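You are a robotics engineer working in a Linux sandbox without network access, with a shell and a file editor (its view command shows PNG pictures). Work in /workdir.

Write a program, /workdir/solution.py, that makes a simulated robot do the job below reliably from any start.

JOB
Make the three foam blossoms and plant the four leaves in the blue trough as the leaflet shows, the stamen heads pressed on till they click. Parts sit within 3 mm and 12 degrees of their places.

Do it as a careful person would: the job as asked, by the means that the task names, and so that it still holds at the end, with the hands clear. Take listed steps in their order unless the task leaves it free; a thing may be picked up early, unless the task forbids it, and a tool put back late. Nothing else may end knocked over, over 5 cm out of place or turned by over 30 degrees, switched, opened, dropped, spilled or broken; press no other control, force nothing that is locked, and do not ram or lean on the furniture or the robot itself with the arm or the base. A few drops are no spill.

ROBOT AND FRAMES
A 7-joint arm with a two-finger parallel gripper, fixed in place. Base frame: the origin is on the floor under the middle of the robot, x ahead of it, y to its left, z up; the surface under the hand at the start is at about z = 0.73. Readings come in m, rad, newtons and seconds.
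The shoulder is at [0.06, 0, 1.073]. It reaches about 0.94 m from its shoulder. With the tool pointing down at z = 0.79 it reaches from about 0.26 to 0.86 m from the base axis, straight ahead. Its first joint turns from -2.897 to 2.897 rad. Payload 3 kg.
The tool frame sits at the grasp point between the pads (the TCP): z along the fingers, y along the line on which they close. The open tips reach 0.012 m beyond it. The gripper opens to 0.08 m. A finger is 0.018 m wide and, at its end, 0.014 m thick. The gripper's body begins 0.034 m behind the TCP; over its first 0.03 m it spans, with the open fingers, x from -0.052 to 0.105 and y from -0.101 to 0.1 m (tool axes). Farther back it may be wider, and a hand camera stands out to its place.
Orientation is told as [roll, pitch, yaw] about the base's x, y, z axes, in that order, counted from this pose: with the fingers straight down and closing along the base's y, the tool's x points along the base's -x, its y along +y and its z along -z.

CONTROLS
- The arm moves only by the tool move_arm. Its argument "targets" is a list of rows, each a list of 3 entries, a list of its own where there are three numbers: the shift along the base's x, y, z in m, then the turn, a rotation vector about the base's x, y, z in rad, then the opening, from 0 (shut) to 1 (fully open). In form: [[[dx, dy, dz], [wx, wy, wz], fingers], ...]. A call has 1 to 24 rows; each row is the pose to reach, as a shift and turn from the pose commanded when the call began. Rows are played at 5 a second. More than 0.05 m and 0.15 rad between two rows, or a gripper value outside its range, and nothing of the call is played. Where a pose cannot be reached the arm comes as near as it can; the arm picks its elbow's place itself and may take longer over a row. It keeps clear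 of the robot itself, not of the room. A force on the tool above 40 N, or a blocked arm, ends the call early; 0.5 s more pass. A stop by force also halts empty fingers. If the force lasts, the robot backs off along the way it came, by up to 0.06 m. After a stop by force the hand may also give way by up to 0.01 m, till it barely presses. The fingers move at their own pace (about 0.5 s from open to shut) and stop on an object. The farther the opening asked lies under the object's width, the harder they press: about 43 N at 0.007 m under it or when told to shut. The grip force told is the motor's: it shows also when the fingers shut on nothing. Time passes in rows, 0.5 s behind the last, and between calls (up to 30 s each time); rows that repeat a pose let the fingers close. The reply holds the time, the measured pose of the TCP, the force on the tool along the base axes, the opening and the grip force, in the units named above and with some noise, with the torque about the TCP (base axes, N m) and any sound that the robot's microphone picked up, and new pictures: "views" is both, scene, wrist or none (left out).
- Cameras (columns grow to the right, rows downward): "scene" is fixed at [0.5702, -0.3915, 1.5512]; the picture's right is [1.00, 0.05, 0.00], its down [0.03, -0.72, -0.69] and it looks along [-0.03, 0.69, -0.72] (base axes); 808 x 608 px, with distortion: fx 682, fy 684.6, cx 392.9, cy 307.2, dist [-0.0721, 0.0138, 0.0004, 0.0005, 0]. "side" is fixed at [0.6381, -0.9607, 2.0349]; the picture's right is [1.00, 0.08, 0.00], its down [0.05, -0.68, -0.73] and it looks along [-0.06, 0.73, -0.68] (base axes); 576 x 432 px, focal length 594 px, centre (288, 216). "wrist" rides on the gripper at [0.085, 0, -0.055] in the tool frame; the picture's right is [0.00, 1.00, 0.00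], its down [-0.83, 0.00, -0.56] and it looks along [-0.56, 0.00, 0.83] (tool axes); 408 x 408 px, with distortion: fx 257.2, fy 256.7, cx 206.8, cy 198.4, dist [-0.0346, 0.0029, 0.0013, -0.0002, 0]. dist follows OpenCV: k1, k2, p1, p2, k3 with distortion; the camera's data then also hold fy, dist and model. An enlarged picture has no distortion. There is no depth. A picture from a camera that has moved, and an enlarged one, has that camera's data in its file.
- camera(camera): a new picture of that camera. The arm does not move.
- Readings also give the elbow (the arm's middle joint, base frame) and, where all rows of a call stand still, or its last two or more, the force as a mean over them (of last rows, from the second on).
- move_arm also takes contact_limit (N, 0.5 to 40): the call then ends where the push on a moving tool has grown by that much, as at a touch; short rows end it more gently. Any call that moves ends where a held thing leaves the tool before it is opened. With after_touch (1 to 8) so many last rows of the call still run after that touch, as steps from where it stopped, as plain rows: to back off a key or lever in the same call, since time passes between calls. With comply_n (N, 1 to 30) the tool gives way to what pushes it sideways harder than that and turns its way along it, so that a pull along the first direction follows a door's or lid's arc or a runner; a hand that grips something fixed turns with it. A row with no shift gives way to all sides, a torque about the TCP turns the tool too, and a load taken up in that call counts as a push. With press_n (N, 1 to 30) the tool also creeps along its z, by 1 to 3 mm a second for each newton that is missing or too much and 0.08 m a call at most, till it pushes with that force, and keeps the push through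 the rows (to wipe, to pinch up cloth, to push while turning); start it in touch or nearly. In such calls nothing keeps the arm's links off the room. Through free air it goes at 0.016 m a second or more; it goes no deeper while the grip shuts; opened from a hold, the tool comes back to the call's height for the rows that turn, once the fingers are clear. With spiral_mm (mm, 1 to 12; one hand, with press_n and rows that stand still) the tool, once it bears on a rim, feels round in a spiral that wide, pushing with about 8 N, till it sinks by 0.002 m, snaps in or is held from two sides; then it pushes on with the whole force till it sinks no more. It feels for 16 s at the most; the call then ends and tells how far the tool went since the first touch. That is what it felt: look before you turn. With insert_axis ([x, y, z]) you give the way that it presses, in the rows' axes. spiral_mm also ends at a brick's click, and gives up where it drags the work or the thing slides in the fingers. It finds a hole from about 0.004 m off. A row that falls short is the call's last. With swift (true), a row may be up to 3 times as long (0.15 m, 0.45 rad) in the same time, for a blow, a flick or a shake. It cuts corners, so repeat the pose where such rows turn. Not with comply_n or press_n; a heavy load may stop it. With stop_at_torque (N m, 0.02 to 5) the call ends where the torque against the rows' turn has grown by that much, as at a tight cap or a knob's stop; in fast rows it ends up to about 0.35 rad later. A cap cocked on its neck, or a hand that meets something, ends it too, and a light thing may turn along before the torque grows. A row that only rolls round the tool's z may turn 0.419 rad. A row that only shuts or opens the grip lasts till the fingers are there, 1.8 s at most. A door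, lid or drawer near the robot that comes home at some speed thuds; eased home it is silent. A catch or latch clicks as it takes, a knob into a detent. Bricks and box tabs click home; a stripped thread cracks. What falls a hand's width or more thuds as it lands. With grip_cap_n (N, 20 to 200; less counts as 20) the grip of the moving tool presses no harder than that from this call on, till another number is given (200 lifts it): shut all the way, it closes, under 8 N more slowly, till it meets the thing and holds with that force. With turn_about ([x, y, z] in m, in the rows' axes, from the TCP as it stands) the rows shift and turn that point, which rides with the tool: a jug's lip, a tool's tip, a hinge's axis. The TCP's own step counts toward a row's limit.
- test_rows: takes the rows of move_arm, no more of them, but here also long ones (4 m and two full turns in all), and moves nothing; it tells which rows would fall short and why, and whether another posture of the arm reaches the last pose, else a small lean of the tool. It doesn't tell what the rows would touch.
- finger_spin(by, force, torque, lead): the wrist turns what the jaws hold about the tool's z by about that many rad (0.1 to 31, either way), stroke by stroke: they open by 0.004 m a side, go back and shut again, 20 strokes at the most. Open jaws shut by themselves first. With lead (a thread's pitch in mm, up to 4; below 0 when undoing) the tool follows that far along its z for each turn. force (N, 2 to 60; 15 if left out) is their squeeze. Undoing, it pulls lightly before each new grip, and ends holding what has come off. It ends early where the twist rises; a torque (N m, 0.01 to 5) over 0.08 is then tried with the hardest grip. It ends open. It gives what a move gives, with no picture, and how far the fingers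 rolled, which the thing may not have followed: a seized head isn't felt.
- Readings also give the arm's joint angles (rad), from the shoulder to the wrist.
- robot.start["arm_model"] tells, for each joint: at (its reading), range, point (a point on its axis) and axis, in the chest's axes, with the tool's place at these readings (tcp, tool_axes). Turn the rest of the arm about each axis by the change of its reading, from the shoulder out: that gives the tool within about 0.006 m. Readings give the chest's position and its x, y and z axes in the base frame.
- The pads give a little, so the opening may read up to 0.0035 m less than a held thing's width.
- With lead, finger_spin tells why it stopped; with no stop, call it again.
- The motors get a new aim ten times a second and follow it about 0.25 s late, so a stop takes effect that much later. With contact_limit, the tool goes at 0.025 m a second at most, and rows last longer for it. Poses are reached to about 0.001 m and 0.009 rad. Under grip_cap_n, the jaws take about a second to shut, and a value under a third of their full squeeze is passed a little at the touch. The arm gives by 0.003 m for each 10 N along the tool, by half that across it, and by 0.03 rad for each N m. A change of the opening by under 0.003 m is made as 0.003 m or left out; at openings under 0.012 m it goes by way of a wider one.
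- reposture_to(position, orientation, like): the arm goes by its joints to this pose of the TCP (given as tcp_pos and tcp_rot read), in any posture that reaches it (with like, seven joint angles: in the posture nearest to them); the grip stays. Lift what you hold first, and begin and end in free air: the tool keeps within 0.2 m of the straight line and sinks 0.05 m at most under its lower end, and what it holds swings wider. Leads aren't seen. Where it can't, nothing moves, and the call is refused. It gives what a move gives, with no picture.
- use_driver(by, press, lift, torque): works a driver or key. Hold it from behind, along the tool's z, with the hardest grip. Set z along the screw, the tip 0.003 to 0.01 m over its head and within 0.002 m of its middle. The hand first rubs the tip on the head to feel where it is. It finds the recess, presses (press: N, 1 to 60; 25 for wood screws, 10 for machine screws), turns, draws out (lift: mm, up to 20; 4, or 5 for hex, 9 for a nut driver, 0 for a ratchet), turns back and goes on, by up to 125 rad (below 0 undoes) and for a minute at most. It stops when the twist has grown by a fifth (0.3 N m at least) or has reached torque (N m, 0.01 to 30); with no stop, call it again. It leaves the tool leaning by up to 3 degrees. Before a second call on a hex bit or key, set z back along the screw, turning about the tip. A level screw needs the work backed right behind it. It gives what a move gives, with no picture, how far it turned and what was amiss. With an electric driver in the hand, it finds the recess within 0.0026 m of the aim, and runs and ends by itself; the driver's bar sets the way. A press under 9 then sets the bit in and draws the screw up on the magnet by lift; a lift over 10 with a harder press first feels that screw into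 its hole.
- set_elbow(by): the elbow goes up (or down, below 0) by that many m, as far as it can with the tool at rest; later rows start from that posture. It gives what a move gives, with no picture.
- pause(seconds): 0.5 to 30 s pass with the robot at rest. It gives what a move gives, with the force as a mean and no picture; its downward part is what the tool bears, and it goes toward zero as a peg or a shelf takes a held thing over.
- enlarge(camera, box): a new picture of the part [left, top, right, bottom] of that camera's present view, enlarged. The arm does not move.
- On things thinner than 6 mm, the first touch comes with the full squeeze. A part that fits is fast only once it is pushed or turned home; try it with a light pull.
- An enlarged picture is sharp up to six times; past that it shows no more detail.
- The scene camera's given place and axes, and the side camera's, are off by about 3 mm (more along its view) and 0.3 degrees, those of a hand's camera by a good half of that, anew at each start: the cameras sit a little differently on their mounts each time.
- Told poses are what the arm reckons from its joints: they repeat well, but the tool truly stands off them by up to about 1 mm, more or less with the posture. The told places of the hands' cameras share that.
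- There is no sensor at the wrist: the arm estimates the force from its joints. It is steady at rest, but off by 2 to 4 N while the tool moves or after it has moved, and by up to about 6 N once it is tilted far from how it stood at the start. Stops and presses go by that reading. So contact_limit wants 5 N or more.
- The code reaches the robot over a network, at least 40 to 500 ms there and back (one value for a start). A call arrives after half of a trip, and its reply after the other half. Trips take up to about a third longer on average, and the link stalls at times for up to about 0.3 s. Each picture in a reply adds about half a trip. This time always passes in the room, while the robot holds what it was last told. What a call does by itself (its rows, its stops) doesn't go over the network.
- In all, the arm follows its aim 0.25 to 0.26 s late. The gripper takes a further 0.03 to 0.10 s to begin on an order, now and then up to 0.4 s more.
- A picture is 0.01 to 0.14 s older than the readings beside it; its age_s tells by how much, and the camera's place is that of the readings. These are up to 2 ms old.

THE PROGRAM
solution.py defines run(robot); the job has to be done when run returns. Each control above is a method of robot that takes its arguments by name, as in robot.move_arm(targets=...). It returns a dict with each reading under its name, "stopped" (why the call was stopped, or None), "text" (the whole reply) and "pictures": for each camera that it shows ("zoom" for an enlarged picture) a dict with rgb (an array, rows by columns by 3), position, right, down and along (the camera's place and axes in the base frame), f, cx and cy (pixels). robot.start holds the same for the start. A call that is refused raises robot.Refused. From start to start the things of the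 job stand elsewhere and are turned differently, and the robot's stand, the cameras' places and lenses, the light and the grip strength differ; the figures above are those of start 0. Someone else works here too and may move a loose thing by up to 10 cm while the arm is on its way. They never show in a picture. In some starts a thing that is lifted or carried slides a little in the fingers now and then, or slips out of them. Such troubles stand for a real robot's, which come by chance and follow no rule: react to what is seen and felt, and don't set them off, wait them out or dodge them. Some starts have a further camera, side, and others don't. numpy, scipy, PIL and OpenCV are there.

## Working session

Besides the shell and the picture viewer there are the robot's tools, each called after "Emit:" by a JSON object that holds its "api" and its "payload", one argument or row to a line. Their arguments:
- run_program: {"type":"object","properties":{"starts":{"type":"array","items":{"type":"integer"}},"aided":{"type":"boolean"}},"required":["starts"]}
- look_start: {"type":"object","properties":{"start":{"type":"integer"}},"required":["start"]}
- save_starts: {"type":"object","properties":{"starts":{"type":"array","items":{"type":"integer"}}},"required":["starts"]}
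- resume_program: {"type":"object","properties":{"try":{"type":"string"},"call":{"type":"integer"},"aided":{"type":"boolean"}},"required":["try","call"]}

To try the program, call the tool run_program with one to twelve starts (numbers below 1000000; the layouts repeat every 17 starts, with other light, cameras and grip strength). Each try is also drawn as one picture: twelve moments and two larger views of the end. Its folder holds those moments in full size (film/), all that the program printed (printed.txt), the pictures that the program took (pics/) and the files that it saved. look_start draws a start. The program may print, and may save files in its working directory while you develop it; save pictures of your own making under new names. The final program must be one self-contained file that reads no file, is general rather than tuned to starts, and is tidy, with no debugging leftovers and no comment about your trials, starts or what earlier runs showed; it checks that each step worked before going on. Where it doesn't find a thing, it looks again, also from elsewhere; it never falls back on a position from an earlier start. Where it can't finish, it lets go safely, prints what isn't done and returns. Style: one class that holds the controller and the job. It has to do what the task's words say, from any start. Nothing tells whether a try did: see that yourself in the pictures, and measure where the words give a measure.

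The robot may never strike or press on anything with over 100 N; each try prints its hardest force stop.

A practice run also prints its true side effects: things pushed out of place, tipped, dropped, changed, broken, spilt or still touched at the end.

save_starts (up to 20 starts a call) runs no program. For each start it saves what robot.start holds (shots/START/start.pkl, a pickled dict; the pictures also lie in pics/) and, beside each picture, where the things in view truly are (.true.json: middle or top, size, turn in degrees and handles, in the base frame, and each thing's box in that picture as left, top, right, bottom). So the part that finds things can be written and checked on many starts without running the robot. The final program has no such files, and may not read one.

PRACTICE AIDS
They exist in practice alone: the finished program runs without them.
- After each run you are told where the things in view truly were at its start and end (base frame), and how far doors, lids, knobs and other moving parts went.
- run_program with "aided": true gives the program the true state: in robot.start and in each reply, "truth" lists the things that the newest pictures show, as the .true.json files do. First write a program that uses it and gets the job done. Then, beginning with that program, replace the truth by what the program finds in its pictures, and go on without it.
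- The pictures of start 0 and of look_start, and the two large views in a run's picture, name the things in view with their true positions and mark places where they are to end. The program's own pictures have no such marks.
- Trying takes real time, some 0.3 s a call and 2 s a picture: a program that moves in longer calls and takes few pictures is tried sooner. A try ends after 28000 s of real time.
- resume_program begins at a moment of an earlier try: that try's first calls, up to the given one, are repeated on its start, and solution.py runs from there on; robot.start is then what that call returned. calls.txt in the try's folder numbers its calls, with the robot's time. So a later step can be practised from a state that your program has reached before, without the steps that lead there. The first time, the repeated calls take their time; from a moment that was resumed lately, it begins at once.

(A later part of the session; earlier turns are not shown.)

```bash
cd /workdir; cat src/g_room.py src/j_grasp.py
```

```text
# ---------------------------------------------------------------- room and hand as boxes (built in mm)

def boxes(*rows):
    """Boxes from rows of x, y and z ranges."""
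    return np.array(rows, float).reshape(-1, 3, 2) * MM


def box_gap(points, box):
    gap = -np.inf
    for k in range(3):
        gap = np.maximum(gap, np.maximum(box[k, 0] - points[..., k], points[..., k] - box[k, 1]))
    return gap


def box_corners(box):
    return np.array(np.meshgrid(*box)).reshape(3, -1).T


def chain_points(corners, spacing):
    """Points along a line through the corners."""
    corners = np.array(corners, float)
    return np.concatenate([np.linspace(a, b, int(np.linalg.norm(b - a) / spacing) + 2)
                           for a, b in zip(corners, corners[1:])]) * MM


def top_edges(box, spacing):
    return chain_points(box_corners(box)[[1, 3, 7, 5, 1]] / MM, spacing)


def screened(eye, points, solids):
    """Whether a box stands between the eye and each point."""
    sight = points - eye
    ends = (solids + [MM, -MM] - eye[..., None, :, None]) / np.where(sight == 0, 1e-9, sight)[..., None, :, None]
    near, far = ends.min(-1).max(-1), ends.max(-1).min(-1)
    return np.any((near < far) & (far > 0) & (near < 1), -1)


# The work place, in the trough's frame.
BENCH, MAT, TROUGH, RACK, *CLOTH, WALL = ROOM = boxes(
    (-617, 1500, -248, 450, -800, -46), (-420, 380, -190, 130, -60, -40), (-147, 147, -50, 50, -60, 0),
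    (186, 214, -149, 90, -60, -22), (280, 345, 215, 290, -60, -22), (345, 400, 192, 260, -60, -24),
    (295, 490, 255, 420, -60, 20), (-2000, 2000, 440, 600, -800, 1500))
RACK_HOLES = ((200, -135), (200, -65), (200, 5), (200, 75))
PEGS = ((335, 20), (335, -50), (335, -120))
EDGES = np.concatenate([top_edges(MAT, 8), top_edges(TROUGH, 5), top_edges(RACK, 5)] + [top_edges(box, 15) for box in CLOTH]
                       + [chain_points([(x, y, -40), (x, y, -33)], 4) for x, y in PEGS])
# The leaflet leans back, and may stand more to the left or to the right: its frame is sheared, its middle always there.
SHEAR = np.array([[1, 0, 0, 0], [0, 1, 0.577, 0.151 - 0.577 * BENCH[2, 1]], [0, 0, 1, 0], [0, 0, 0, 1]])
LEAFLET, LEAFLET_MIDDLE = boxes((-210, 210, 0, 200, -46, 211), (-180, 150, 0, 400, -60, 215))
MODELS["leaflet"] = mesh([surface(apply(SHEAR, box_corners(LEAFLET)[:4]).reshape(2, 2, 3) / MM)], 6)
STEM_POINTS = np.concatenate([chain_points([(x + side, y - side, 0), (x - side, y + side, z + PIN_LENGTH)], 4)
                              for x, y, z in STEMS for side in (-2, 2)])
# In the tool's frame: a finger (y counted from its pad), and the rest of the hand.
FINGER = boxes((-8.75, 8.75, 0, 14, -5, 12), (-10, 10, 5, 20, -14, -5), (-11, 11, 10, 26, -34, -14))
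PALM = boxes((-23, 23, -102, 102, -60, -34), (-29, 29, -102, 102, -110, -60), (-52, 0, -18, 18, -86, -45),
             (60, 108, -15, 15, -86, -47), (0, 90, -10, 10, -105, -62), (-46, 46, -100, 100, -155, -108))
HAND_CORNERS = np.concatenate([box_corners(box) for box in (*PALM, boxes((-9, 9, -54, 54, 0, 12))[0])])
POINTING_DOWN = pose(axes=np.diag([-1.0, 1.0, -1.0]))
PALM_MARGIN, ARM_MARGIN, PAD_TIP, PAD_HALF, FULL_OPENING = 5 * MM, 12 * MM, 12 * MM, 8.75 * MM, 80 * MM


def finger_boxes(opening):
    right = FINGER + np.array([0, opening / 2, 0])[:, None]
    left = right.copy()
    left[:, 1] = -right[:, 1, ::-1]
    return np.concatenate([right, left])


def room_gap(points):
    return np.min([box_gap(points, box) for box in ROOM] + [0.85 * box_gap(apply(inverse(SHEAR), points), LEAFLET_MIDDLE)], 0)


def leaflet_ends(box):
    """Points of the leaflet's face to the left and right of its middle."""
    across = np.r_[np.arange(box[0, 0], LEAFLET_MIDDLE[0, 0], 0.013), np.arange(box[0, 1], LEAFLET_MIDDLE[0, 1], -0.013)]
    return apply(SHEAR, [(x, 0, z) for x in across for z in np.linspace(*box[2], 20)])


def support_height(points):
    """The height of what lies under each point."""
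    return np.max([np.where(box_gap(points * [1, 1, 0] + UP * box[2, 0], box) <= 0, box[2, 1], BENCH[2, 1])
                   for box in (MAT, TROUGH, RACK)], 0)


def carried(tools, points):
    """Points of the tool's frame, for each of the tool's poses."""
    return points @ tools[:, :3, :3].transpose(0, 2, 1) + tools[:, None, :3, 3]


def points_gap(tools, narrow, wide, points):
    """How far the hand keeps from the points, at each pose and any opening from narrow to wide."""
    if not len(points):
        return np.ones(len(tools))
    local = ((points - tools[:, None, :3, 3]) @ tools[:, :3, :3]).astype(np.float32)
    local[..., 1] = np.abs(local[..., 1])
    gaps = [box_gap(local, box).min(1) - PALM_MARGIN for box in PALM]
    narrow, wide = np.reshape(narrow, (-1, 1)) / 2, np.reshape(wide, (-1, 1)) / 2
    local[..., 1] -= np.clip(local[..., 1] - 7 * MM, narrow, wide)
    return np.min(gaps + [box_gap(local, box).min(1) for box in FINGER], 0)


def nearby_gap(tools, opening, points):
    """As points_gap, for many poses and points: those far from the hand are left out."""
    gap, opening = np.ones(len(tools)), np.broadcast_to(opening, len(tools))
    for first in range(0, len(tools), 30):
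        batch = slice(first, first + 30)
        hull = carried(tools[batch], HAND_CORNERS).reshape(-1, 3)
        near = points[box_gap(points, np.column_stack([hull.min(0), hull.max(0)])) < 0.03]
        gap[batch] = points_gap(tools[batch], opening[batch], opening[batch], near)
    return gap


def hand_gap(tools, opening, things):
    """How far the hand keeps from the room and from the points of things, at each pose."""
    opening = np.broadcast_to(opening, len(tools))
    spread = opening[:, None, None] / 2 * tools[:, None, :3, 1]
    corners = np.concatenate([box_corners(box) for box in FINGER])
    fingers = np.hstack([carried(tools, corners) + spread, carried(tools, corners * [1, -1, 1]) - spread])
    palm = carried(tools, np.concatenate([box_corners(box) for box in PALM]))
    gap = np.minimum(room_gap(fingers).min(1), room_gap(palm).min(1) - PALM_MARGIN)
    free = gap > -2 * MM
    gap[free] = np.minimum(gap[free], nearby_gap(tools[free], opening[free], np.concatenate([EDGES, things])))
    return gap


def arm_gap(arm, postures, things):
    """How far the forearm and the wrist keep from the room and from the points of things."""
    tools, points, axes = forward(arm, postures)
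    elbow, wrist = points[:, 3], points[:, 4]
    balls = np.stack([elbow + (wrist - elbow) * share for share in (0, 0.25, 0.5, 0.75, 1)]
                     + [wrist + side * 0.065 * axes[:, 5] for side in (-1, 1)]
                     + [tools[:, :3, 3] - back * tools[:, :3, 2] for back in (0.252, 0.207, 0.162)], 1)
    radii = np.array([90, 75, 70, 70, 62, 55, 55, 55, 60, 52]) * MM
    nearest = cKDTree(things).query(balls)[0]
    return (np.minimum(room_gap(balls), nearest) - radii).min(1) - ARM_MARGIN


# ---------------------------------------------------------------- ways to hold the parts (mm and degrees)

PAD = box_corners(FINGER[0])[:, ::2]


def pinches(sides, leans, pasts, lows):
    """Tool poses in a part's frame that close across its axis, each with the camera on either hand: coming from a
    side, leaning so far off the axis, the pads reaching so far past the axis and so low along it."""
    side, lean, past, low = [a.ravel() for a in np.meshgrid(sides, leans, pasts, lows)]
    tools, rounds = np.tile(np.eye(4), (2, len(side), 1, 1))
    tools[:, :3, :3] = Rotation.from_rotvec(np.outer(np.radians(lean), [0, 1, 0])).as_matrix() @ POINTING_DOWN[:3, :3]
    tools[:, :3:2, 3] = np.column_stack([-past, low]) * MM - (tools[:, :3:2, :3:2] @ PAD.T).min(2)
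    rounds[:, :3, :3] = Rotation.from_rotvec(np.outer(np.radians(side), UP)).as_matrix()
    return np.concatenate([rounds @ tools, rounds @ tools @ spin(180)])


def grasp_set(tools, cost, width, grip, spread):
    """Grasps of a place that wide, with the opening that holds it and the one with which the hand comes and goes."""
    return [Record(tools=tools, cost=cost + np.zeros(len(tools)), width=width * MM, grip=grip * MM, spread=spread * MM)]


def shank_grasps(span, width, grip, spread, lows):
    """Grasps of a round shank between two heights; the more of it lies on the pads, the better."""
    tools = pinches(range(0, 360, 10), range(0, 181, 11), (2.2, 3.6, 5.1, 8), lows)
    axis = carried(inverse(tools), np.outer(np.arange(*span, 0.5) * MM, UP))
    axis[..., 1] = 7 * MM
    covered = np.clip(-box_gap(axis, FINGER[0]) / (3.5 * MM), 0, 1).sum(1) / 2
    return grasp_set(tools[covered > 1.8], 5 / covered[covered > 1.8], width, grip, spread)


def blade_grasps():
    """Grasps of the leaf by the faces of its blade, from all round."""
    tools = [pose(np.array([radius, 0, height]) * MM) @ turn([0, -np.radians(slope), 0]) @ spin(side)
             @ turn([np.pi / 2, 0, 0]) @ pose(UP * (past * MM - PAD_TIP)) @ spin(flip)
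             for radius, height, slope in ((17, 19, 23), (27, 22.5, 16), (37, 24.5, 8)) for side in range(0, 360, 10)
             for past in (-2, 2) for flip in (0, 180)]
    return grasp_set(np.array(tools), 1, 3.5, 0, 16)


def rough_grasps(kind, T):
    """Pinches at any slant with the part's widest places on the pads: good enough to move it where there is room."""
    points = MODELS[kind].hull
    turns = np.array([spin(yaw) @ POINTING_DOWN @ turn([roll, pitch, 0]) for yaw in range(0, 360, 10)
                      for roll in np.linspace(-0.36, 0.36, 7) for pitch in np.linspace(-0.75, 0.75, 11)])
    tools = inverse(pose(axes=T[:3, :3])) @ turns
    local = points @ tools[:, :3, :3]
    ends = [np.average(local, 1, np.exp(side * local[..., 1:2] / (0.4 * MM)) * np.ones(3)) for side in (-1, 1)]
    span, middle = np.abs(ends[1] - ends[0]) / MM, (ends[0] + ends[1]) / 2
    skew, grasps = np.hypot(span[:, 0], span[:, 2]) / span[:, 1], []
    for aside in (-6, -3, 0, 3, 6):
        for past in (1.5, 2.5, 4, 6):
            margin = np.minimum(PAD_HALF / MM - abs(aside) - span[:, 0] / 2, past - span[:, 2] / 2)
            good = (margin > 0) & (skew < 0.5)
            placed = tools[good]
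            placed[:, :3, 3] = np.einsum("nij,nj->ni", placed[:, :3, :3], middle[good] + [aside * MM, 0, past * MM - PAD_TIP])
            width = span[good, 1] + 0.8
            grasps += grasp_set(placed, 4 * skew[good] + 3 / (1 + margin[good]), width, 0.86 * width, width + 6)
    return joined(grasps)


def slanted(grasps):
    """The grasps with the pads set askew and the fingers less open: the part comes into line as they close."""
    pivot = pose(UP * 0.008)
    return joined([Record(tools=grasps.tools @ pivot @ turn([roll, 0, yaw]) @ inverse(pivot), grip=grasps.grip,
                          cost=grasps.cost + 1 + 3 * np.hypot(roll, yaw), width=grasps.width + 0.012 * np.hypot(roll, yaw),
                          spread=grasps.width + 0.016 * np.hypot(roll, yaw) + 5 * MM)
                   for roll in (-0.4, 0, 0.4) for yaw in (-0.4, 0, 0.4)])


def rim_grasps(side, low, width, grip, aside=0.0):
    """Grasps of a layer by its rim: upright, and, for one that lies on its face, from its back."""
    grasps = []
    for lean, height in [(lean, low - lean / 12) for lean in (0, 9, 18, 27)] + [(180, -5), (168, -7), (156, -8)]:
        past = (PAD_HALF * abs(np.cos(np.radians(lean))) + 0.006 * np.sin(np.radians(lean))) / MM
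        tools = np.concatenate([pinches(np.arange(5) * 72 + side + half, lean, past + sign * aside, height + up)
                                for half, sign in ((0, -1), (180, 1)) for up in (0, 1.5)])
        for roll in (0, -9, 9):
            cost = (min(lean, 180 - lean) / 22) ** 2 + abs(roll) / 8 + 0.1 * (tools[:, 2, 3] - tools[:, 2, 3].min()) / MM
            grasps += grasp_set(tools @ pose(UP * 0.005) @ turn([np.radians(roll), 0, 0]) @ pose(UP * -0.005), cost,
                                width, grip, 1.05 * width + 10)
    return grasps


def joined(grasps):
    return Record(**{name: np.concatenate([np.resize(getattr(each, name), (len(each.tools), *shape)) for each in grasps])
                     for name, shape in dict(tools=(4, 4), cost=(), width=(), grip=(), spread=()).items()})


def chosen(grasps, index):
    return Record(**{name: values[index] for name, values in vars(grasps).items()})


def rated(grasps, cost):
    """The grasps with a further cost, less those for which it is endless."""
    return chosen(Record(**{**vars(grasps), "cost": grasps.cost + cost}), np.isfinite(cost))


def clear_of(kind, grasps):
    """Those grasps with which the fingers keep off the rest of the part as they come and as they close."""
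    points = spread_out(MODELS[kind].points, 200)
    gap = np.concatenate([[]] + [
        np.min([points_gap(some.tools @ pose(UP * -back), some.spread if back else some.width + 2 * MM, some.spread, points)
                for back in (0, 0.012, 0.024)], 0)
        for some in (chosen(grasps, slice(first, first + 500)) for first in range(0, len(grasps.cost), 500))])
    return rated(grasps, np.where(gap > 0, np.maximum(0, 1 - gap / MM), np.inf))


GRASPS = dict(
    calyx=joined(rim_grasps(0, 3.2, 32.6, 26.5, 1)), large=joined(rim_grasps(90, 4, 56.5, 47)),
    medium=joined(rim_grasps(90, 6, 47, 39)), small=joined(rim_grasps(90, 7, 38.3, 31)),
    leaf=clear_of("leaf", joined(shank_grasps((0, 17), 12, 8.8, 21, (-17, -14, -11, -8, -6.6, -5, -3, 1, 3, 6))
                                 + blade_grasps())),
    head=joined(shank_grasps((11, 23), 17, 14.8, 25, (0, 3, 6, 9, 11))))


def lean_cost(arm, tools):
    """A first, quick rating of the tool's poses: upright is best; out of reach or in the table won't do."""
    lean = np.degrees(np.arccos(np.clip(-tools[:, 2, 2], -1, 1)))
    ends = carried(tools, np.array([(-PAD_HALF, 0, PAD_TIP), (PAD_HALF, 0, PAD_TIP), (0.1, 0, -0.05)]))
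    return np.where((lean < 90) & within_reach(arm, tools) & (room_gap(ends).min(1) > 0), (lean / 60) ** 2, np.inf)


def crowding_cost(tools, spread, fixed, loose):
    """Rates the room that the open hand has at the poses, and on its way out along the fingers."""
    cost = np.zeros(len(tools))
    for back, wanted in ((0, 0.5), (6, 2.5), (18, 4), (APPROACH / MM, 6)):
        index = np.flatnonzero(np.isfinite(cost))
        if not len(index):
            break
        out = tools[index] @ pose(UP * -back * MM)
        gap, brush = hand_gap(out, spread[index], fixed) / MM, nearby_gap(out, spread[index], loose) / MM
        cost[index] += np.where((gap > 0.3) & (brush > -5),
                                np.maximum(0, 1 - gap / wanted) + np.maximum(0, 1 - brush / 3) ** 2, np.inf)
    return cost


# ---------------------------------------------------------------- where the parts go

APPROACH, HOVER = 35 * MM, 9 * MM
SEATS = dict(calyx=0, large=11.9, medium=18.5, small=25.3, head=32.5)
# How high over its seat a part may be let go (mm), the best first.
RELEASES = dict(leaf=(0,), calyx=(1.5, 4, 7), large=(3, 6, 9), medium=(3, 6, 9), small=(3, 6, 8), head=(1.6,))
# How a part may be laid down, and what that costs. A layer let go on its edge drops on its back.
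RESTS = dict(leaf=[(turn([side * np.radians(tilt), 0, 0]) @ spin(side * roll), cost) for side in (-1, 1)
                   for tilt, roll, cost in ((90, 20, 0), (90, 5, 2), (110, 10, 3), (130, 10, 4), (65, 15, 3))],
             head=[(turn([0, 1.48, 0]) @ spin(roll), 0) for roll in range(0, 360, 20)],
             **dict.fromkeys(LAYERS, [(np.eye(4), 0)] + [(turn([0, tilt, 0]) @ spin(roll), 2 + 2 * tilt)
                                                         for tilt in (0.9, 1.25, 1.5) for roll in range(0, 72, 18)]))


def make_slots():
    """The places of all parts, in the leaflet's order. The inner leaves go first: the outer holes serve as stands."""
    slots = [Record(kind="leaf", name=f"leaf {k + 1}", mouth=0.0,
                    pose=pose(np.r_[HOLES[k], 0] * MM) @ spin(LEAF_HEADINGS[k])) for k in (1, 2, 0, 3)]
    return slots + [Record(kind=kind, name=f"{NAMES[kind]} of blossom {k + 1}", mouth=(z + PIN_LENGTH) * MM,
                           pose=pose(np.array([x, y, z + SEATS[kind]]) * MM) @ spin(LAYER_HEADINGS.get(kind, 0)))
                    for kind in SEATS for k, (x, y, z) in enumerate(STEMS)]


def make_target(T, cost, role, mouth):
    """A pose in which to let a part go, with how far over it the part's lowest end comes to the mouth."""
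    return Record(pose=T, cost=cost, role=role, rise=max(0.0, mouth - T[2, 3]))


def home_targets(slot):
    mouth = slot.mouth + (LEAF_PIN if slot.kind == "leaf" else 0)
    return [make_target(shifted(slot.pose, UP * height * MM) @ spin(yaw), 0.4 * k, "home", mouth)
            for k, height in enumerate(RELEASES[slot.kind]) for yaw in range(0, 360, max(20, SYMMETRY[slot.kind]))]


def stand_targets():
    """A leaf stuck part way into a hole, best turned so that the hand has room to take it again from above."""
    targets, above = [], pinches(180, 0, 3.6, 6)
    for place in (pose(np.r_[hole, 0] * MM) @ spin(yaw) for hole in HOLES for yaw in range(0, 360, 20)):
        cramped = hand_gap(place @ above, 0.021, STEM_POINTS).max() < 3 * MM
        targets += [make_target(shifted(place, UP * height * MM), 2 + 3 * cramped + 0.05 * height ** 2, "stand", LEAF_PIN)
                    for height in (0.5, 4, 5.6, 7.2, 8.6)]
    return targets


def rest_targets(kind, spots):
    targets = []
    for rest, cost in RESTS[kind]:
        points = apply(rest, MODELS[kind].hull)
        resting = shifted(rest, -np.r_[points[:, :2].mean(0), points[:, 2].min()])
        targets += [make_target(pose(spot + UP * drop * MM) @ spin(yaw) @ resting, 12 + cost + 0.3 * k + drop / 2, "rest", -1)
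                    for k, spot in enumerate(spots) for yaw in range(0, 360, 60) for drop in (1.2, 5)]
    return targets
```

```bash
cd /workdir; cat src/p_ctrl.py dbg.py; cat b.sh t1.py
```

```text
# ---------------------------------------------------------------- the controller and the job

SOIL_HEIGHT = 0.776
SURVEY = ((-440, 60), (-440, -160), (-250, -160), (-250, 60), (0, 90), (-70, -160), (110, -160), (240, 70), (290, -160),
          (430, -160), (430, 70))


class Trouble(Exception):
    """A step that could not be done as planned."""


class Florist:
    """Poses are kept in the trough's frame, which stands at self.world in the robot's base frame."""

    def __init__(self, robot):
        self.robot = robot
        self.mount = np.eye(4)
        self.set_world(np.eye(4), robot.start)
        self.lens = robot.start["pictures"]["wrist"]
        self.camera = inverse(self.tool) @ make_view(self.lens).told
        self.opening = FULL_OPENING
        self.loose, self.planted, self.held, self.awkward = [], {}, None, []
        self.leaflet = LEAFLET + np.array([(-60, 40), (0, 0), (0, 0)]) * MM
        self.random = np.random.default_rng(0)

    # ------------------------------------------------------------ moving

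    def set_world(self, world, reply):
        self.world, self.arm = world, make_arm(self.robot.start, world)
        self.note(reply)

    def note(self, reply):
        self.reply, self.posture = reply, np.array(reply["joint angles"])
        told = pose(reply["tcp_pos"], Rotation.from_euler("xyz", reply["tcp_rot"]).as_matrix()) @ POINTING_DOWN
        self.tool = inverse(self.world) @ told

    def move(self, goal, pace=0.04, rest=0, **limits):
        """Goes straight to the goal, at so many metres a row. False if it was stopped by a touch."""
        for _ in range(8):
            shift = self.world[:3, :3] @ (goal[:3, 3] - self.tool[:3, 3])
            roll = self.world[:3, :3] @ rotation_between(self.tool, goal)
            count = int(max(np.linalg.norm(shift) / pace, np.linalg.norm(roll) / 0.14)) + 1
            shares = np.minimum(np.arange(1, count + rest + 1) / count, 1)[:24]
            rows = [[list(shift * share), list(roll * share), self.opening / FULL_OPENING] for share in shares]
            self.note(self.robot.move_arm(targets=rows, **limits))
            stopped = self.reply["stopped"]
            if stopped and "held thing" not in stopped:
                return False
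            if not stopped and shares[-1] == 1:
                break
        if distance(self.tool, goal) > 0.01:
            raise Trouble("a pose is out of reach")
        return True

    def step(self, rise, rows=3):
        """Shifts the arm's aim up or down, wherever the tool itself has got to."""
        self.note(self.robot.move_arm(targets=[[[0, 0, rise], [0, 0, 0], self.opening / FULL_OPENING]] * rows))

    def set_fingers(self, opening):
        self.opening = float(np.clip(opening, 0, FULL_OPENING))
        for _ in range(4):
            self.step(0, 4)
            if not self.reply["stopped"]:
                break

    def fixed_points(self):
        return np.concatenate([STEM_POINTS, leaflet_ends(self.leaflet)] + [part_points(part) for part in self.planted.values()])

    def loose_points(self, but=None):
        return np.concatenate([np.zeros((0, 3))] + [part_points(part) for part in self.loose if part is not but])

    def things(self):
        """Points of the stems and of all parts that are not in the hand."""
        return np.concatenate([self.fixed_points(), self.loose_points()])

    def path_gap(self, path):
        """The least room along a path of postures, relative to what is wanted there."""
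        steps = np.concatenate([np.linspace(a, b, int(np.abs(b - a).max() / 0.025) + 2)
                                for a, b in zip(path, path[1:])])
        tools, things = forward(self.arm, steps)[0], self.things()
        gap = np.minimum(hand_gap(tools, self.opening, things), arm_gap(self.arm, steps, things))
        if self.held:
            load = carried(tools, part_points(self.held, self.held.in_hand)[::3])
            gap = np.minimum(gap, np.minimum(room_gap(load), cKDTree(things).query(load)[0] - 3 * MM).min(1))
        gone = np.r_[0, np.cumsum(np.abs(np.diff(steps, axis=0)).max(1))]
        wanted = np.minimum(0.03, np.minimum(gap[0] + 0.1 * gone, gap[-1] + 0.1 * (gone[-1] - gone)))
        return float((gap - wanted).min())

    def raised(self, posture, height):
        tool = forward(self.arm, posture[None])[0][0]
        inward = unit((self.arm.points[0] - tool[:3, 3]) * [1, 1, 0])
        return solve(self.arm, shifted(tool, (UP + 0.15 * inward) * height), posture[None], 15)[0][0]

    def route(self, posture):
        routes = []
        for first, second in ((0, 0), (0.04, 0.04), (0.09, 0.03), (0.03, 0.09), (0.1, 0.1), (0.17, 0.17), (0.27, 0.27)):
            via = [self.raised(self.posture, first), self.raised(posture, second)] if first else []
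            path = [self.posture] + via + [posture]
            routes.append((self.path_gap(path), path))
            if routes[-1][0] > -3 * MM:
                return path
        gap, path = max(routes, key=lambda route: route[0])
        if gap < -20 * MM:
            raise Trouble("no free way")
        return path

    def travel(self, posture):
        """Goes to the posture through free air, by the joints."""
        path = self.route(posture)
        for a, b in zip(path, path[1:]):
            for step in np.linspace(a, b, int(np.abs(b - a).max() / 1.0) + 2)[1:]:
                goal = self.world @ forward(self.arm, step[None])[0][0] @ POINTING_DOWN
                try:
                    self.note(self.robot.reposture_to(
                        position=list(goal[:3, 3]), like=list(step),
                        orientation=list(Rotation.from_matrix(goal[:3, :3]).as_euler("xyz"))))
                except self.robot.Refused as refusal:
                    raise Trouble(str(refusal))
                if self.reply["stopped"] and "held thing" not in self.reply["stopped"]:
                    raise Trouble("the arm was stopped on its way")

    def best_postures(self, tools, things):
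        """For each pose the easiest posture that reaches it and keeps clear, and its cost."""
        postures, reached = postures_for(self.arm, tools, self.posture)
        clear = arm_gap(self.arm, postures.reshape(-1, 7), things).reshape(reached.shape) > 0
        cost = 0.12 * np.linalg.norm(postures - self.posture, axis=2) + strain(self.arm, postures)
        cost = np.where(reached & clear, cost, np.inf)
        return postures[np.arange(len(tools)), cost.argmin(1)], cost.min(1)

    # ------------------------------------------------------------ looking

    def snap(self, point, radius):
        """An enlarged picture of the hand camera, of so many metres round the point."""
        lens, size = self.lens, len(self.lens["rgb"])
        local = apply(inverse(self.tool @ self.camera), point)
        depth = max(local[2], 0.03)
        half = int(np.clip(radius / depth * lens["f"], size / 12, size / 2))
        u, v = np.clip(local[:2] / depth * lens["f"] + [lens["cx"], lens["cy"]], half, size - half).astype(int).tolist()
        reply = self.robot.enlarge(camera="wrist", box=[u - half, v - half, u + half, v + half])
        view = make_view(reply["pictures"]["zoom"])
        view.tool = inverse(self.world) @ view.told @ inverse(self.camera)
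        view.eye = view.tool @ self.camera @ self.mount
        view.screens = [(view.tool, np.concatenate([finger_boxes(self.reply["grip_width"]), PALM[:1]])),
                        (np.eye(4), ROOM[2:4]), (SHEAR, self.leaflet[None])]
        return view

    def look(self, point, radius, reach=0.16, earlier=(), steepness=55):
        """Takes the camera to a free place within reach of the point, unlike the earlier views, for a picture."""
        tools = np.array([spin(yaw) @ POINTING_DOWN @ turn([0, pitch, 0]) @ turn([roll, 0, 0])
                          for yaw in range(0, 360, 30) for pitch in (-0.3, 0, 0.3, 0.6) for roll in (-0.4, 0, 0.4)])
        eyes = tools @ self.camera
        tools[:, :3, 3] = point - reach * eyes[:, :3, 2] - eyes[:, :3, 3]
        sights, things = eyes[:, :3, 2], self.things()
        cost = np.maximum(0, steepness - np.degrees(np.arcsin(-sights[:, 2]))) / 20 + self.random.random(len(tools)) / 20
        for view in earlier:
            cost += np.maximum(0, 40 - np.degrees(np.arccos(sights @ unit(point - view.eye[:3, 3]) * 0.999))) / 15
        for side in ((0.02, 0, 0), (-0.02, 0, 0), (0, 0.02, 0), (0, -0.02, 0)):
            cost += screened(point - reach * sights, point + side, ROOM[2:4]) / 2
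        cost += 0.1 * np.arccos(np.clip((np.einsum("nij,ij->n", tools[:, :3, :3], self.tool[:3, :3]) - 1) / 2, -1, 1))
        usable = np.flatnonzero(within_reach(self.arm, tools) & (hand_gap(tools, self.opening, things) > 0.015))
        usable = usable[np.argsort(cost[usable])[:30]]
        if len(usable):
            postures, effort = self.best_postures(tools[usable], things)
            if np.isfinite(effort.min()):
                self.travel(postures[np.argmin(cost[usable] + effort)])
                return self.snap(point, radius)
        if reach > 0.45:
            raise Trouble("no place to look from")
        return self.look(point, radius, reach + 0.05, earlier, steepness)

    def find_trough(self):
        """Finds the trough with the room's cameras, then measures it and the hand camera's seat from near by."""
        for name in ("scene", "side", "wrist"):
            if name not in self.robot.start["pictures"]:
                continue
            view = make_view(self.robot.camera(camera=name)["pictures"][name])
            fits = [refine(MODELS["trough"], T, [view], (12, 8, 5, 3, 2), shift=20, tilt=0.3, twist=5)
                    for T in trough_guesses(view, SOIL_HEIGHT)]
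            best = max(fits, key=lambda fit: fit.fit)
            if best.fit > 0.5 and self.measure_trough(pose(best.pose[:3, 3]) @ spin(heading(best.pose[:3, 0]))):
                view.eye = inverse(best.pose) @ view.told
                return self.find_leaflet(view)
        raise Trouble("the trough was not found")

    def measure_trough(self, world):
        self.set_world(world, self.reply)
        views = []
        for x, reach, radius in ((0, 0.3, 0.17), (-0.09, 0.2, 0.09), (0.09, 0.2, 0.09), (0.09, 0.2, 0.09),
                                 (0, 0.2, 0.09), (-0.09, 0.2, 0.09)):
            views.append(self.look(np.array([x, 0, 0.02]), radius, reach, views, 50))
            views[-1].screens[0] = (self.world @ views[-1].tool, views[-1].screens[0][1])
            if len(views) == 1:
                self.set_world(calibrate(views, world, self.mount, (15, 10, 6, 3, 2))[0], self.reply)
        world, self.mount, fit = calibrate(views, self.world, self.mount, (5, 3, 2, 1.2, 0.8, 0.5, 0.5))
        self.set_world(world, self.reply)
        return fit > 0.45

    def find_leaflet(self, overview):
        """Narrows down the room that is left free for the leaflet."""
        views = [overview, self.look(np.array([0.19, 0.15, -0.03]), 0.1, 0.24, steepness=60)]
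        views[-1].screens.pop()
        best = max((refine(MODELS["leaflet"], pose((x, 0, 0)), views, (8, 5, 3, 2), shift=4, tilt=0.3, twist=0.5)
                    for x in np.arange(-0.06, 0.04, 0.01)), key=lambda fit: fit.fit)
        if best.fit > 0.6:
            self.leaflet = LEAFLET + np.array([best.pose[0, 3] + np.array([-6, 6]) * MM, (0, 0), (0, 0)])

    def sort_out(self, views, point, radius):
        """Replaces what was known of the loose parts about the point by what the views show."""
        self.loose = [part for part in self.loose if np.linalg.norm((middle_of(part) - point)[:2]) > radius]
        known = [part for part in self.loose if part.sure] + list(self.planted.values())
        self.loose = merged(self.loose, parts_in(views, known, self.random))

    def scan(self, point, radius=0.11):
        self.sort_out([self.look(point, 0.15, 0.27, steepness=80)], point, radius)

    def survey(self):
        """Looks over the whole work place for loose parts."""
        self.loose = []
        for x, y in SURVEY:
            self.scan(np.array([x, y, -35]) * MM, 0)

    def inspect(self, point):
        """Finds anew, from two sides, what lies about the point."""
        views = []
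        for _ in range(2):
            views.append(self.look(point, 0.06, 0.16, views))
        self.sort_out(views, point, 0.042)


import pickle,sys,time,traceback,os
np.set_printoptions(precision=4,suppress=True,linewidth=170)
cv2.setNumThreads(1)
_log=open('log.txt','w'); _t0=time.time(); _n=[0]; _last={}
def log(*a): print(*a,file=_log,flush=True)
def desc(T): return 'xyz%s yaw%.1f tilt%.1f'%(np.round(T[:3,3]/MM,1),heading(T[:3,0]),angle(T[:3,2],UP))
def pack(v):
    d=dict(vars(v)); d.pop('lab'); d['rgb']=cv2.imencode('.png',v.rgb)[1]; return d
def show(view,items,text=''):
    im=view.rgb[...,::-1].copy()
    for k,(m,T) in enumerate(items):
        for u in contour(view,m,T)[1]: cv2.circle(im,tuple(np.round(u*8).astype(int).tolist()),4,[(0,0,255),(255,0,255),(255,128,0)][k%3],-1,cv2.LINE_AA,3)
    _n[0]+=1; cv2.putText(im,'%d %s'%(_n[0],text),(2,16),0,.6,(255,255,255),2); cv2.imwrite('d%03d.jpg'%_n[0],im); pickle.dump((pack(view),[T for m,T in items]),open('d%03d.pkl'%_n[0],'wb')); return 'd%03d'%_n[0]
def state(f):
    r=f.reply; return '#%d t%.0f tcp%s ln%.0f w%.1f g%.1f F%s'%(f.robot.n,r['time_s'],np.round(f.tool[:3,3]/MM,1),angle(f.tool[:3,2],-UP),r['grip_width']/MM,r['finger_force'],np.round(f.world[:3,:3].T@r['wrist_force'],1))
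def wrap(name,after=None,before=None,failed=None):
    old=getattr(Florist,name)
    def new(self,*a,**k):
        t=time.process_time()
        if before: before(self,*a,**k)
        try: r=old(self,*a,**k)
        except Trouble as e:
            if not hasattr(e,'seen'): e.seen=1; log('  !!',name,e,'|',state(self),failed(self,*a) if failed else '')
            raise
        if after: after(self,r,time.process_time()-t,*a,**k)
        return r
    setattr(Florist,name,new)
_refine=refine
def refine(*a,**k):
    r=_refine(*a,**k); _last.setdefault('fits',[]).append(r); return r
def _snap(f,r,*a,**k): _last['view']=r; _last['fits']=[]
wrap('snap',_snap)
def bestfit(): return max(_last['fits'],key=lambda f:f.fit) if _last['fits'] else Record(fit=0,pose=np.eye(4),squash=0)
def showbest(kind,text):
    b=bestfit(); v=_last['view']; return 'fit%.2f n%d sq%.2f '%(b.fit,len(_last['fits']),b.squash)+show(v,[(MODELS[kind],squashed(b.pose,v.tool[:3,1],b.squash)),(MODELS['trough'],np.eye(4))],text)
wrap('plan',lambda f,r,t,part,slot: log(' plan %.1fs'%t,desc(part.pose),'->',r.target.role,desc(r.target.pose),'c%.1f'%r.cost,'G',np.round(r.grasp.tools[:3,3]/MM,1),'th%.0f ln%.0f w%.0f'%(angle(r.grasp.tools[:3,2],-UP),angle((part.pose@r.grasp.tools)[:3,2],-UP),r.grasp.width/MM)),failed=lambda f,p,s:desc(p.pose))
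def _held(f,r,t):
    p=f.held; log('  held moved%.1f'%(r/MM),np.round(p.in_hand[:3,3]/MM,1),desc(p.pose),showbest(p.kind,'held'),state(f))
wrap('study_held',_held,failed=lambda f:showbest(f.held.kind,'held?'))
wrap('take',failed=lambda f,p,pl:showbest(p.kind,'take?'))
def _sort(f,r,t,views,point,radius):
    L=[p for p in f.loose if in_picture(views[-1],pixels(views[-1],middle_of(p)))]
    log(' look%d %.1fs'%(len(views),t),np.round(point/MM),' '.join('%s%s%s'%(p.kind,'' if p.sure else '?',np.round(middle_of(p)[:2]/MM).astype(int)) for p in L),[show(v,[(MODELS[p.kind],p.pose) for p in L if p.sure],'look') for v in views])
wrap('sort_out',_sort)
wrap('survey',lambda f,r,t: log('survey',{k:sum(p.kind==k and p.sure for p in f.loose) for k in COLOURS},'clues',sum(not p.sure for p in f.loose)))
wrap('find_leaflet',lambda f,r,t,v: log('leaflet',f.leaflet[0]/MM))
wrap('hover',lambda f,r,t,T: log('  hover',r.role,desc(r.pose)))
wrap('lower',lambda f,r,t,T: log('  lower',r,state(f)))
wrap('press',lambda f,r,t,*a: log('  press',r,state(f)))
wrap('sits_well',lambda f,r,t,p,slot: log('  SITS' if r else '  !! sits badly','d%.1f a%.1f'%(distance(p.pose,slot.pose)/MM,turned_apart(p.kind,p.pose,slot.pose)),desc(p.pose),showbest(p.kind,'sits')))
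wrap('pick_out',before=lambda f,slot: (log('== %s cpu%.0f real%.0f'%(slot.name,time.process_time(),time.time()-_t0),state(f)),save(f)))
wrap('recover',lambda f,r,t: log('  recovered',state(f)))
wrap('travel')
class Counted:
    def __init__(s,robot,n=0,start=None): s.r,s.n,s.Refused=robot,n,robot.Refused; s.start=start or robot.start
    def __getattr__(s,name):
        def call(**k):
            s.n+=1; r=getattr(s.r,name)(**k)
            if 'heard' in r['text']: log('    SOUND',s.n,[l for l in r['text'].split('\n') if 'heard' in l])
            if r.get('stopped'): log('    stop',s.n,r['stopped'][:90])
            return r
        return call
def save(f):
    d={k:v for k,v in vars(f).items() if k not in('robot','lens')}; d['reply']=None
    pickle.dump(d,open('s%04d.pkl'%f.robot.n,'wb'))
def restore(robot,run,n):
    st=pickle.load(open('/workdir/runs/%s/start.pkl'%run,'rb'))
    f=Florist(Counted(robot,n,st)); vars(f).update(pickle.load(open('/workdir/runs/%s/s%04d.pkl'%(run,n),'rb'))); f.note(f.robot.pause(seconds=.5)); pickle.dump(st,open('start.pkl','wb')); return f
def fresh(robot):
    st=dict(robot.start); st['pictures']={'wrist':st['pictures']['wrist'],'scene':None}; pickle.dump(st,open('start.pkl','wb')); return Florist(Counted(robot))
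def carry_on(f,last=None):
    for slot in make_slots()[:last]:
        if slot.name not in f.planted: f.fill(slot)
cat src/[a-y]_*.py dbg.py ${1:-t1.py} > solution.py
def run(robot):
    fresh(robot).build()
```

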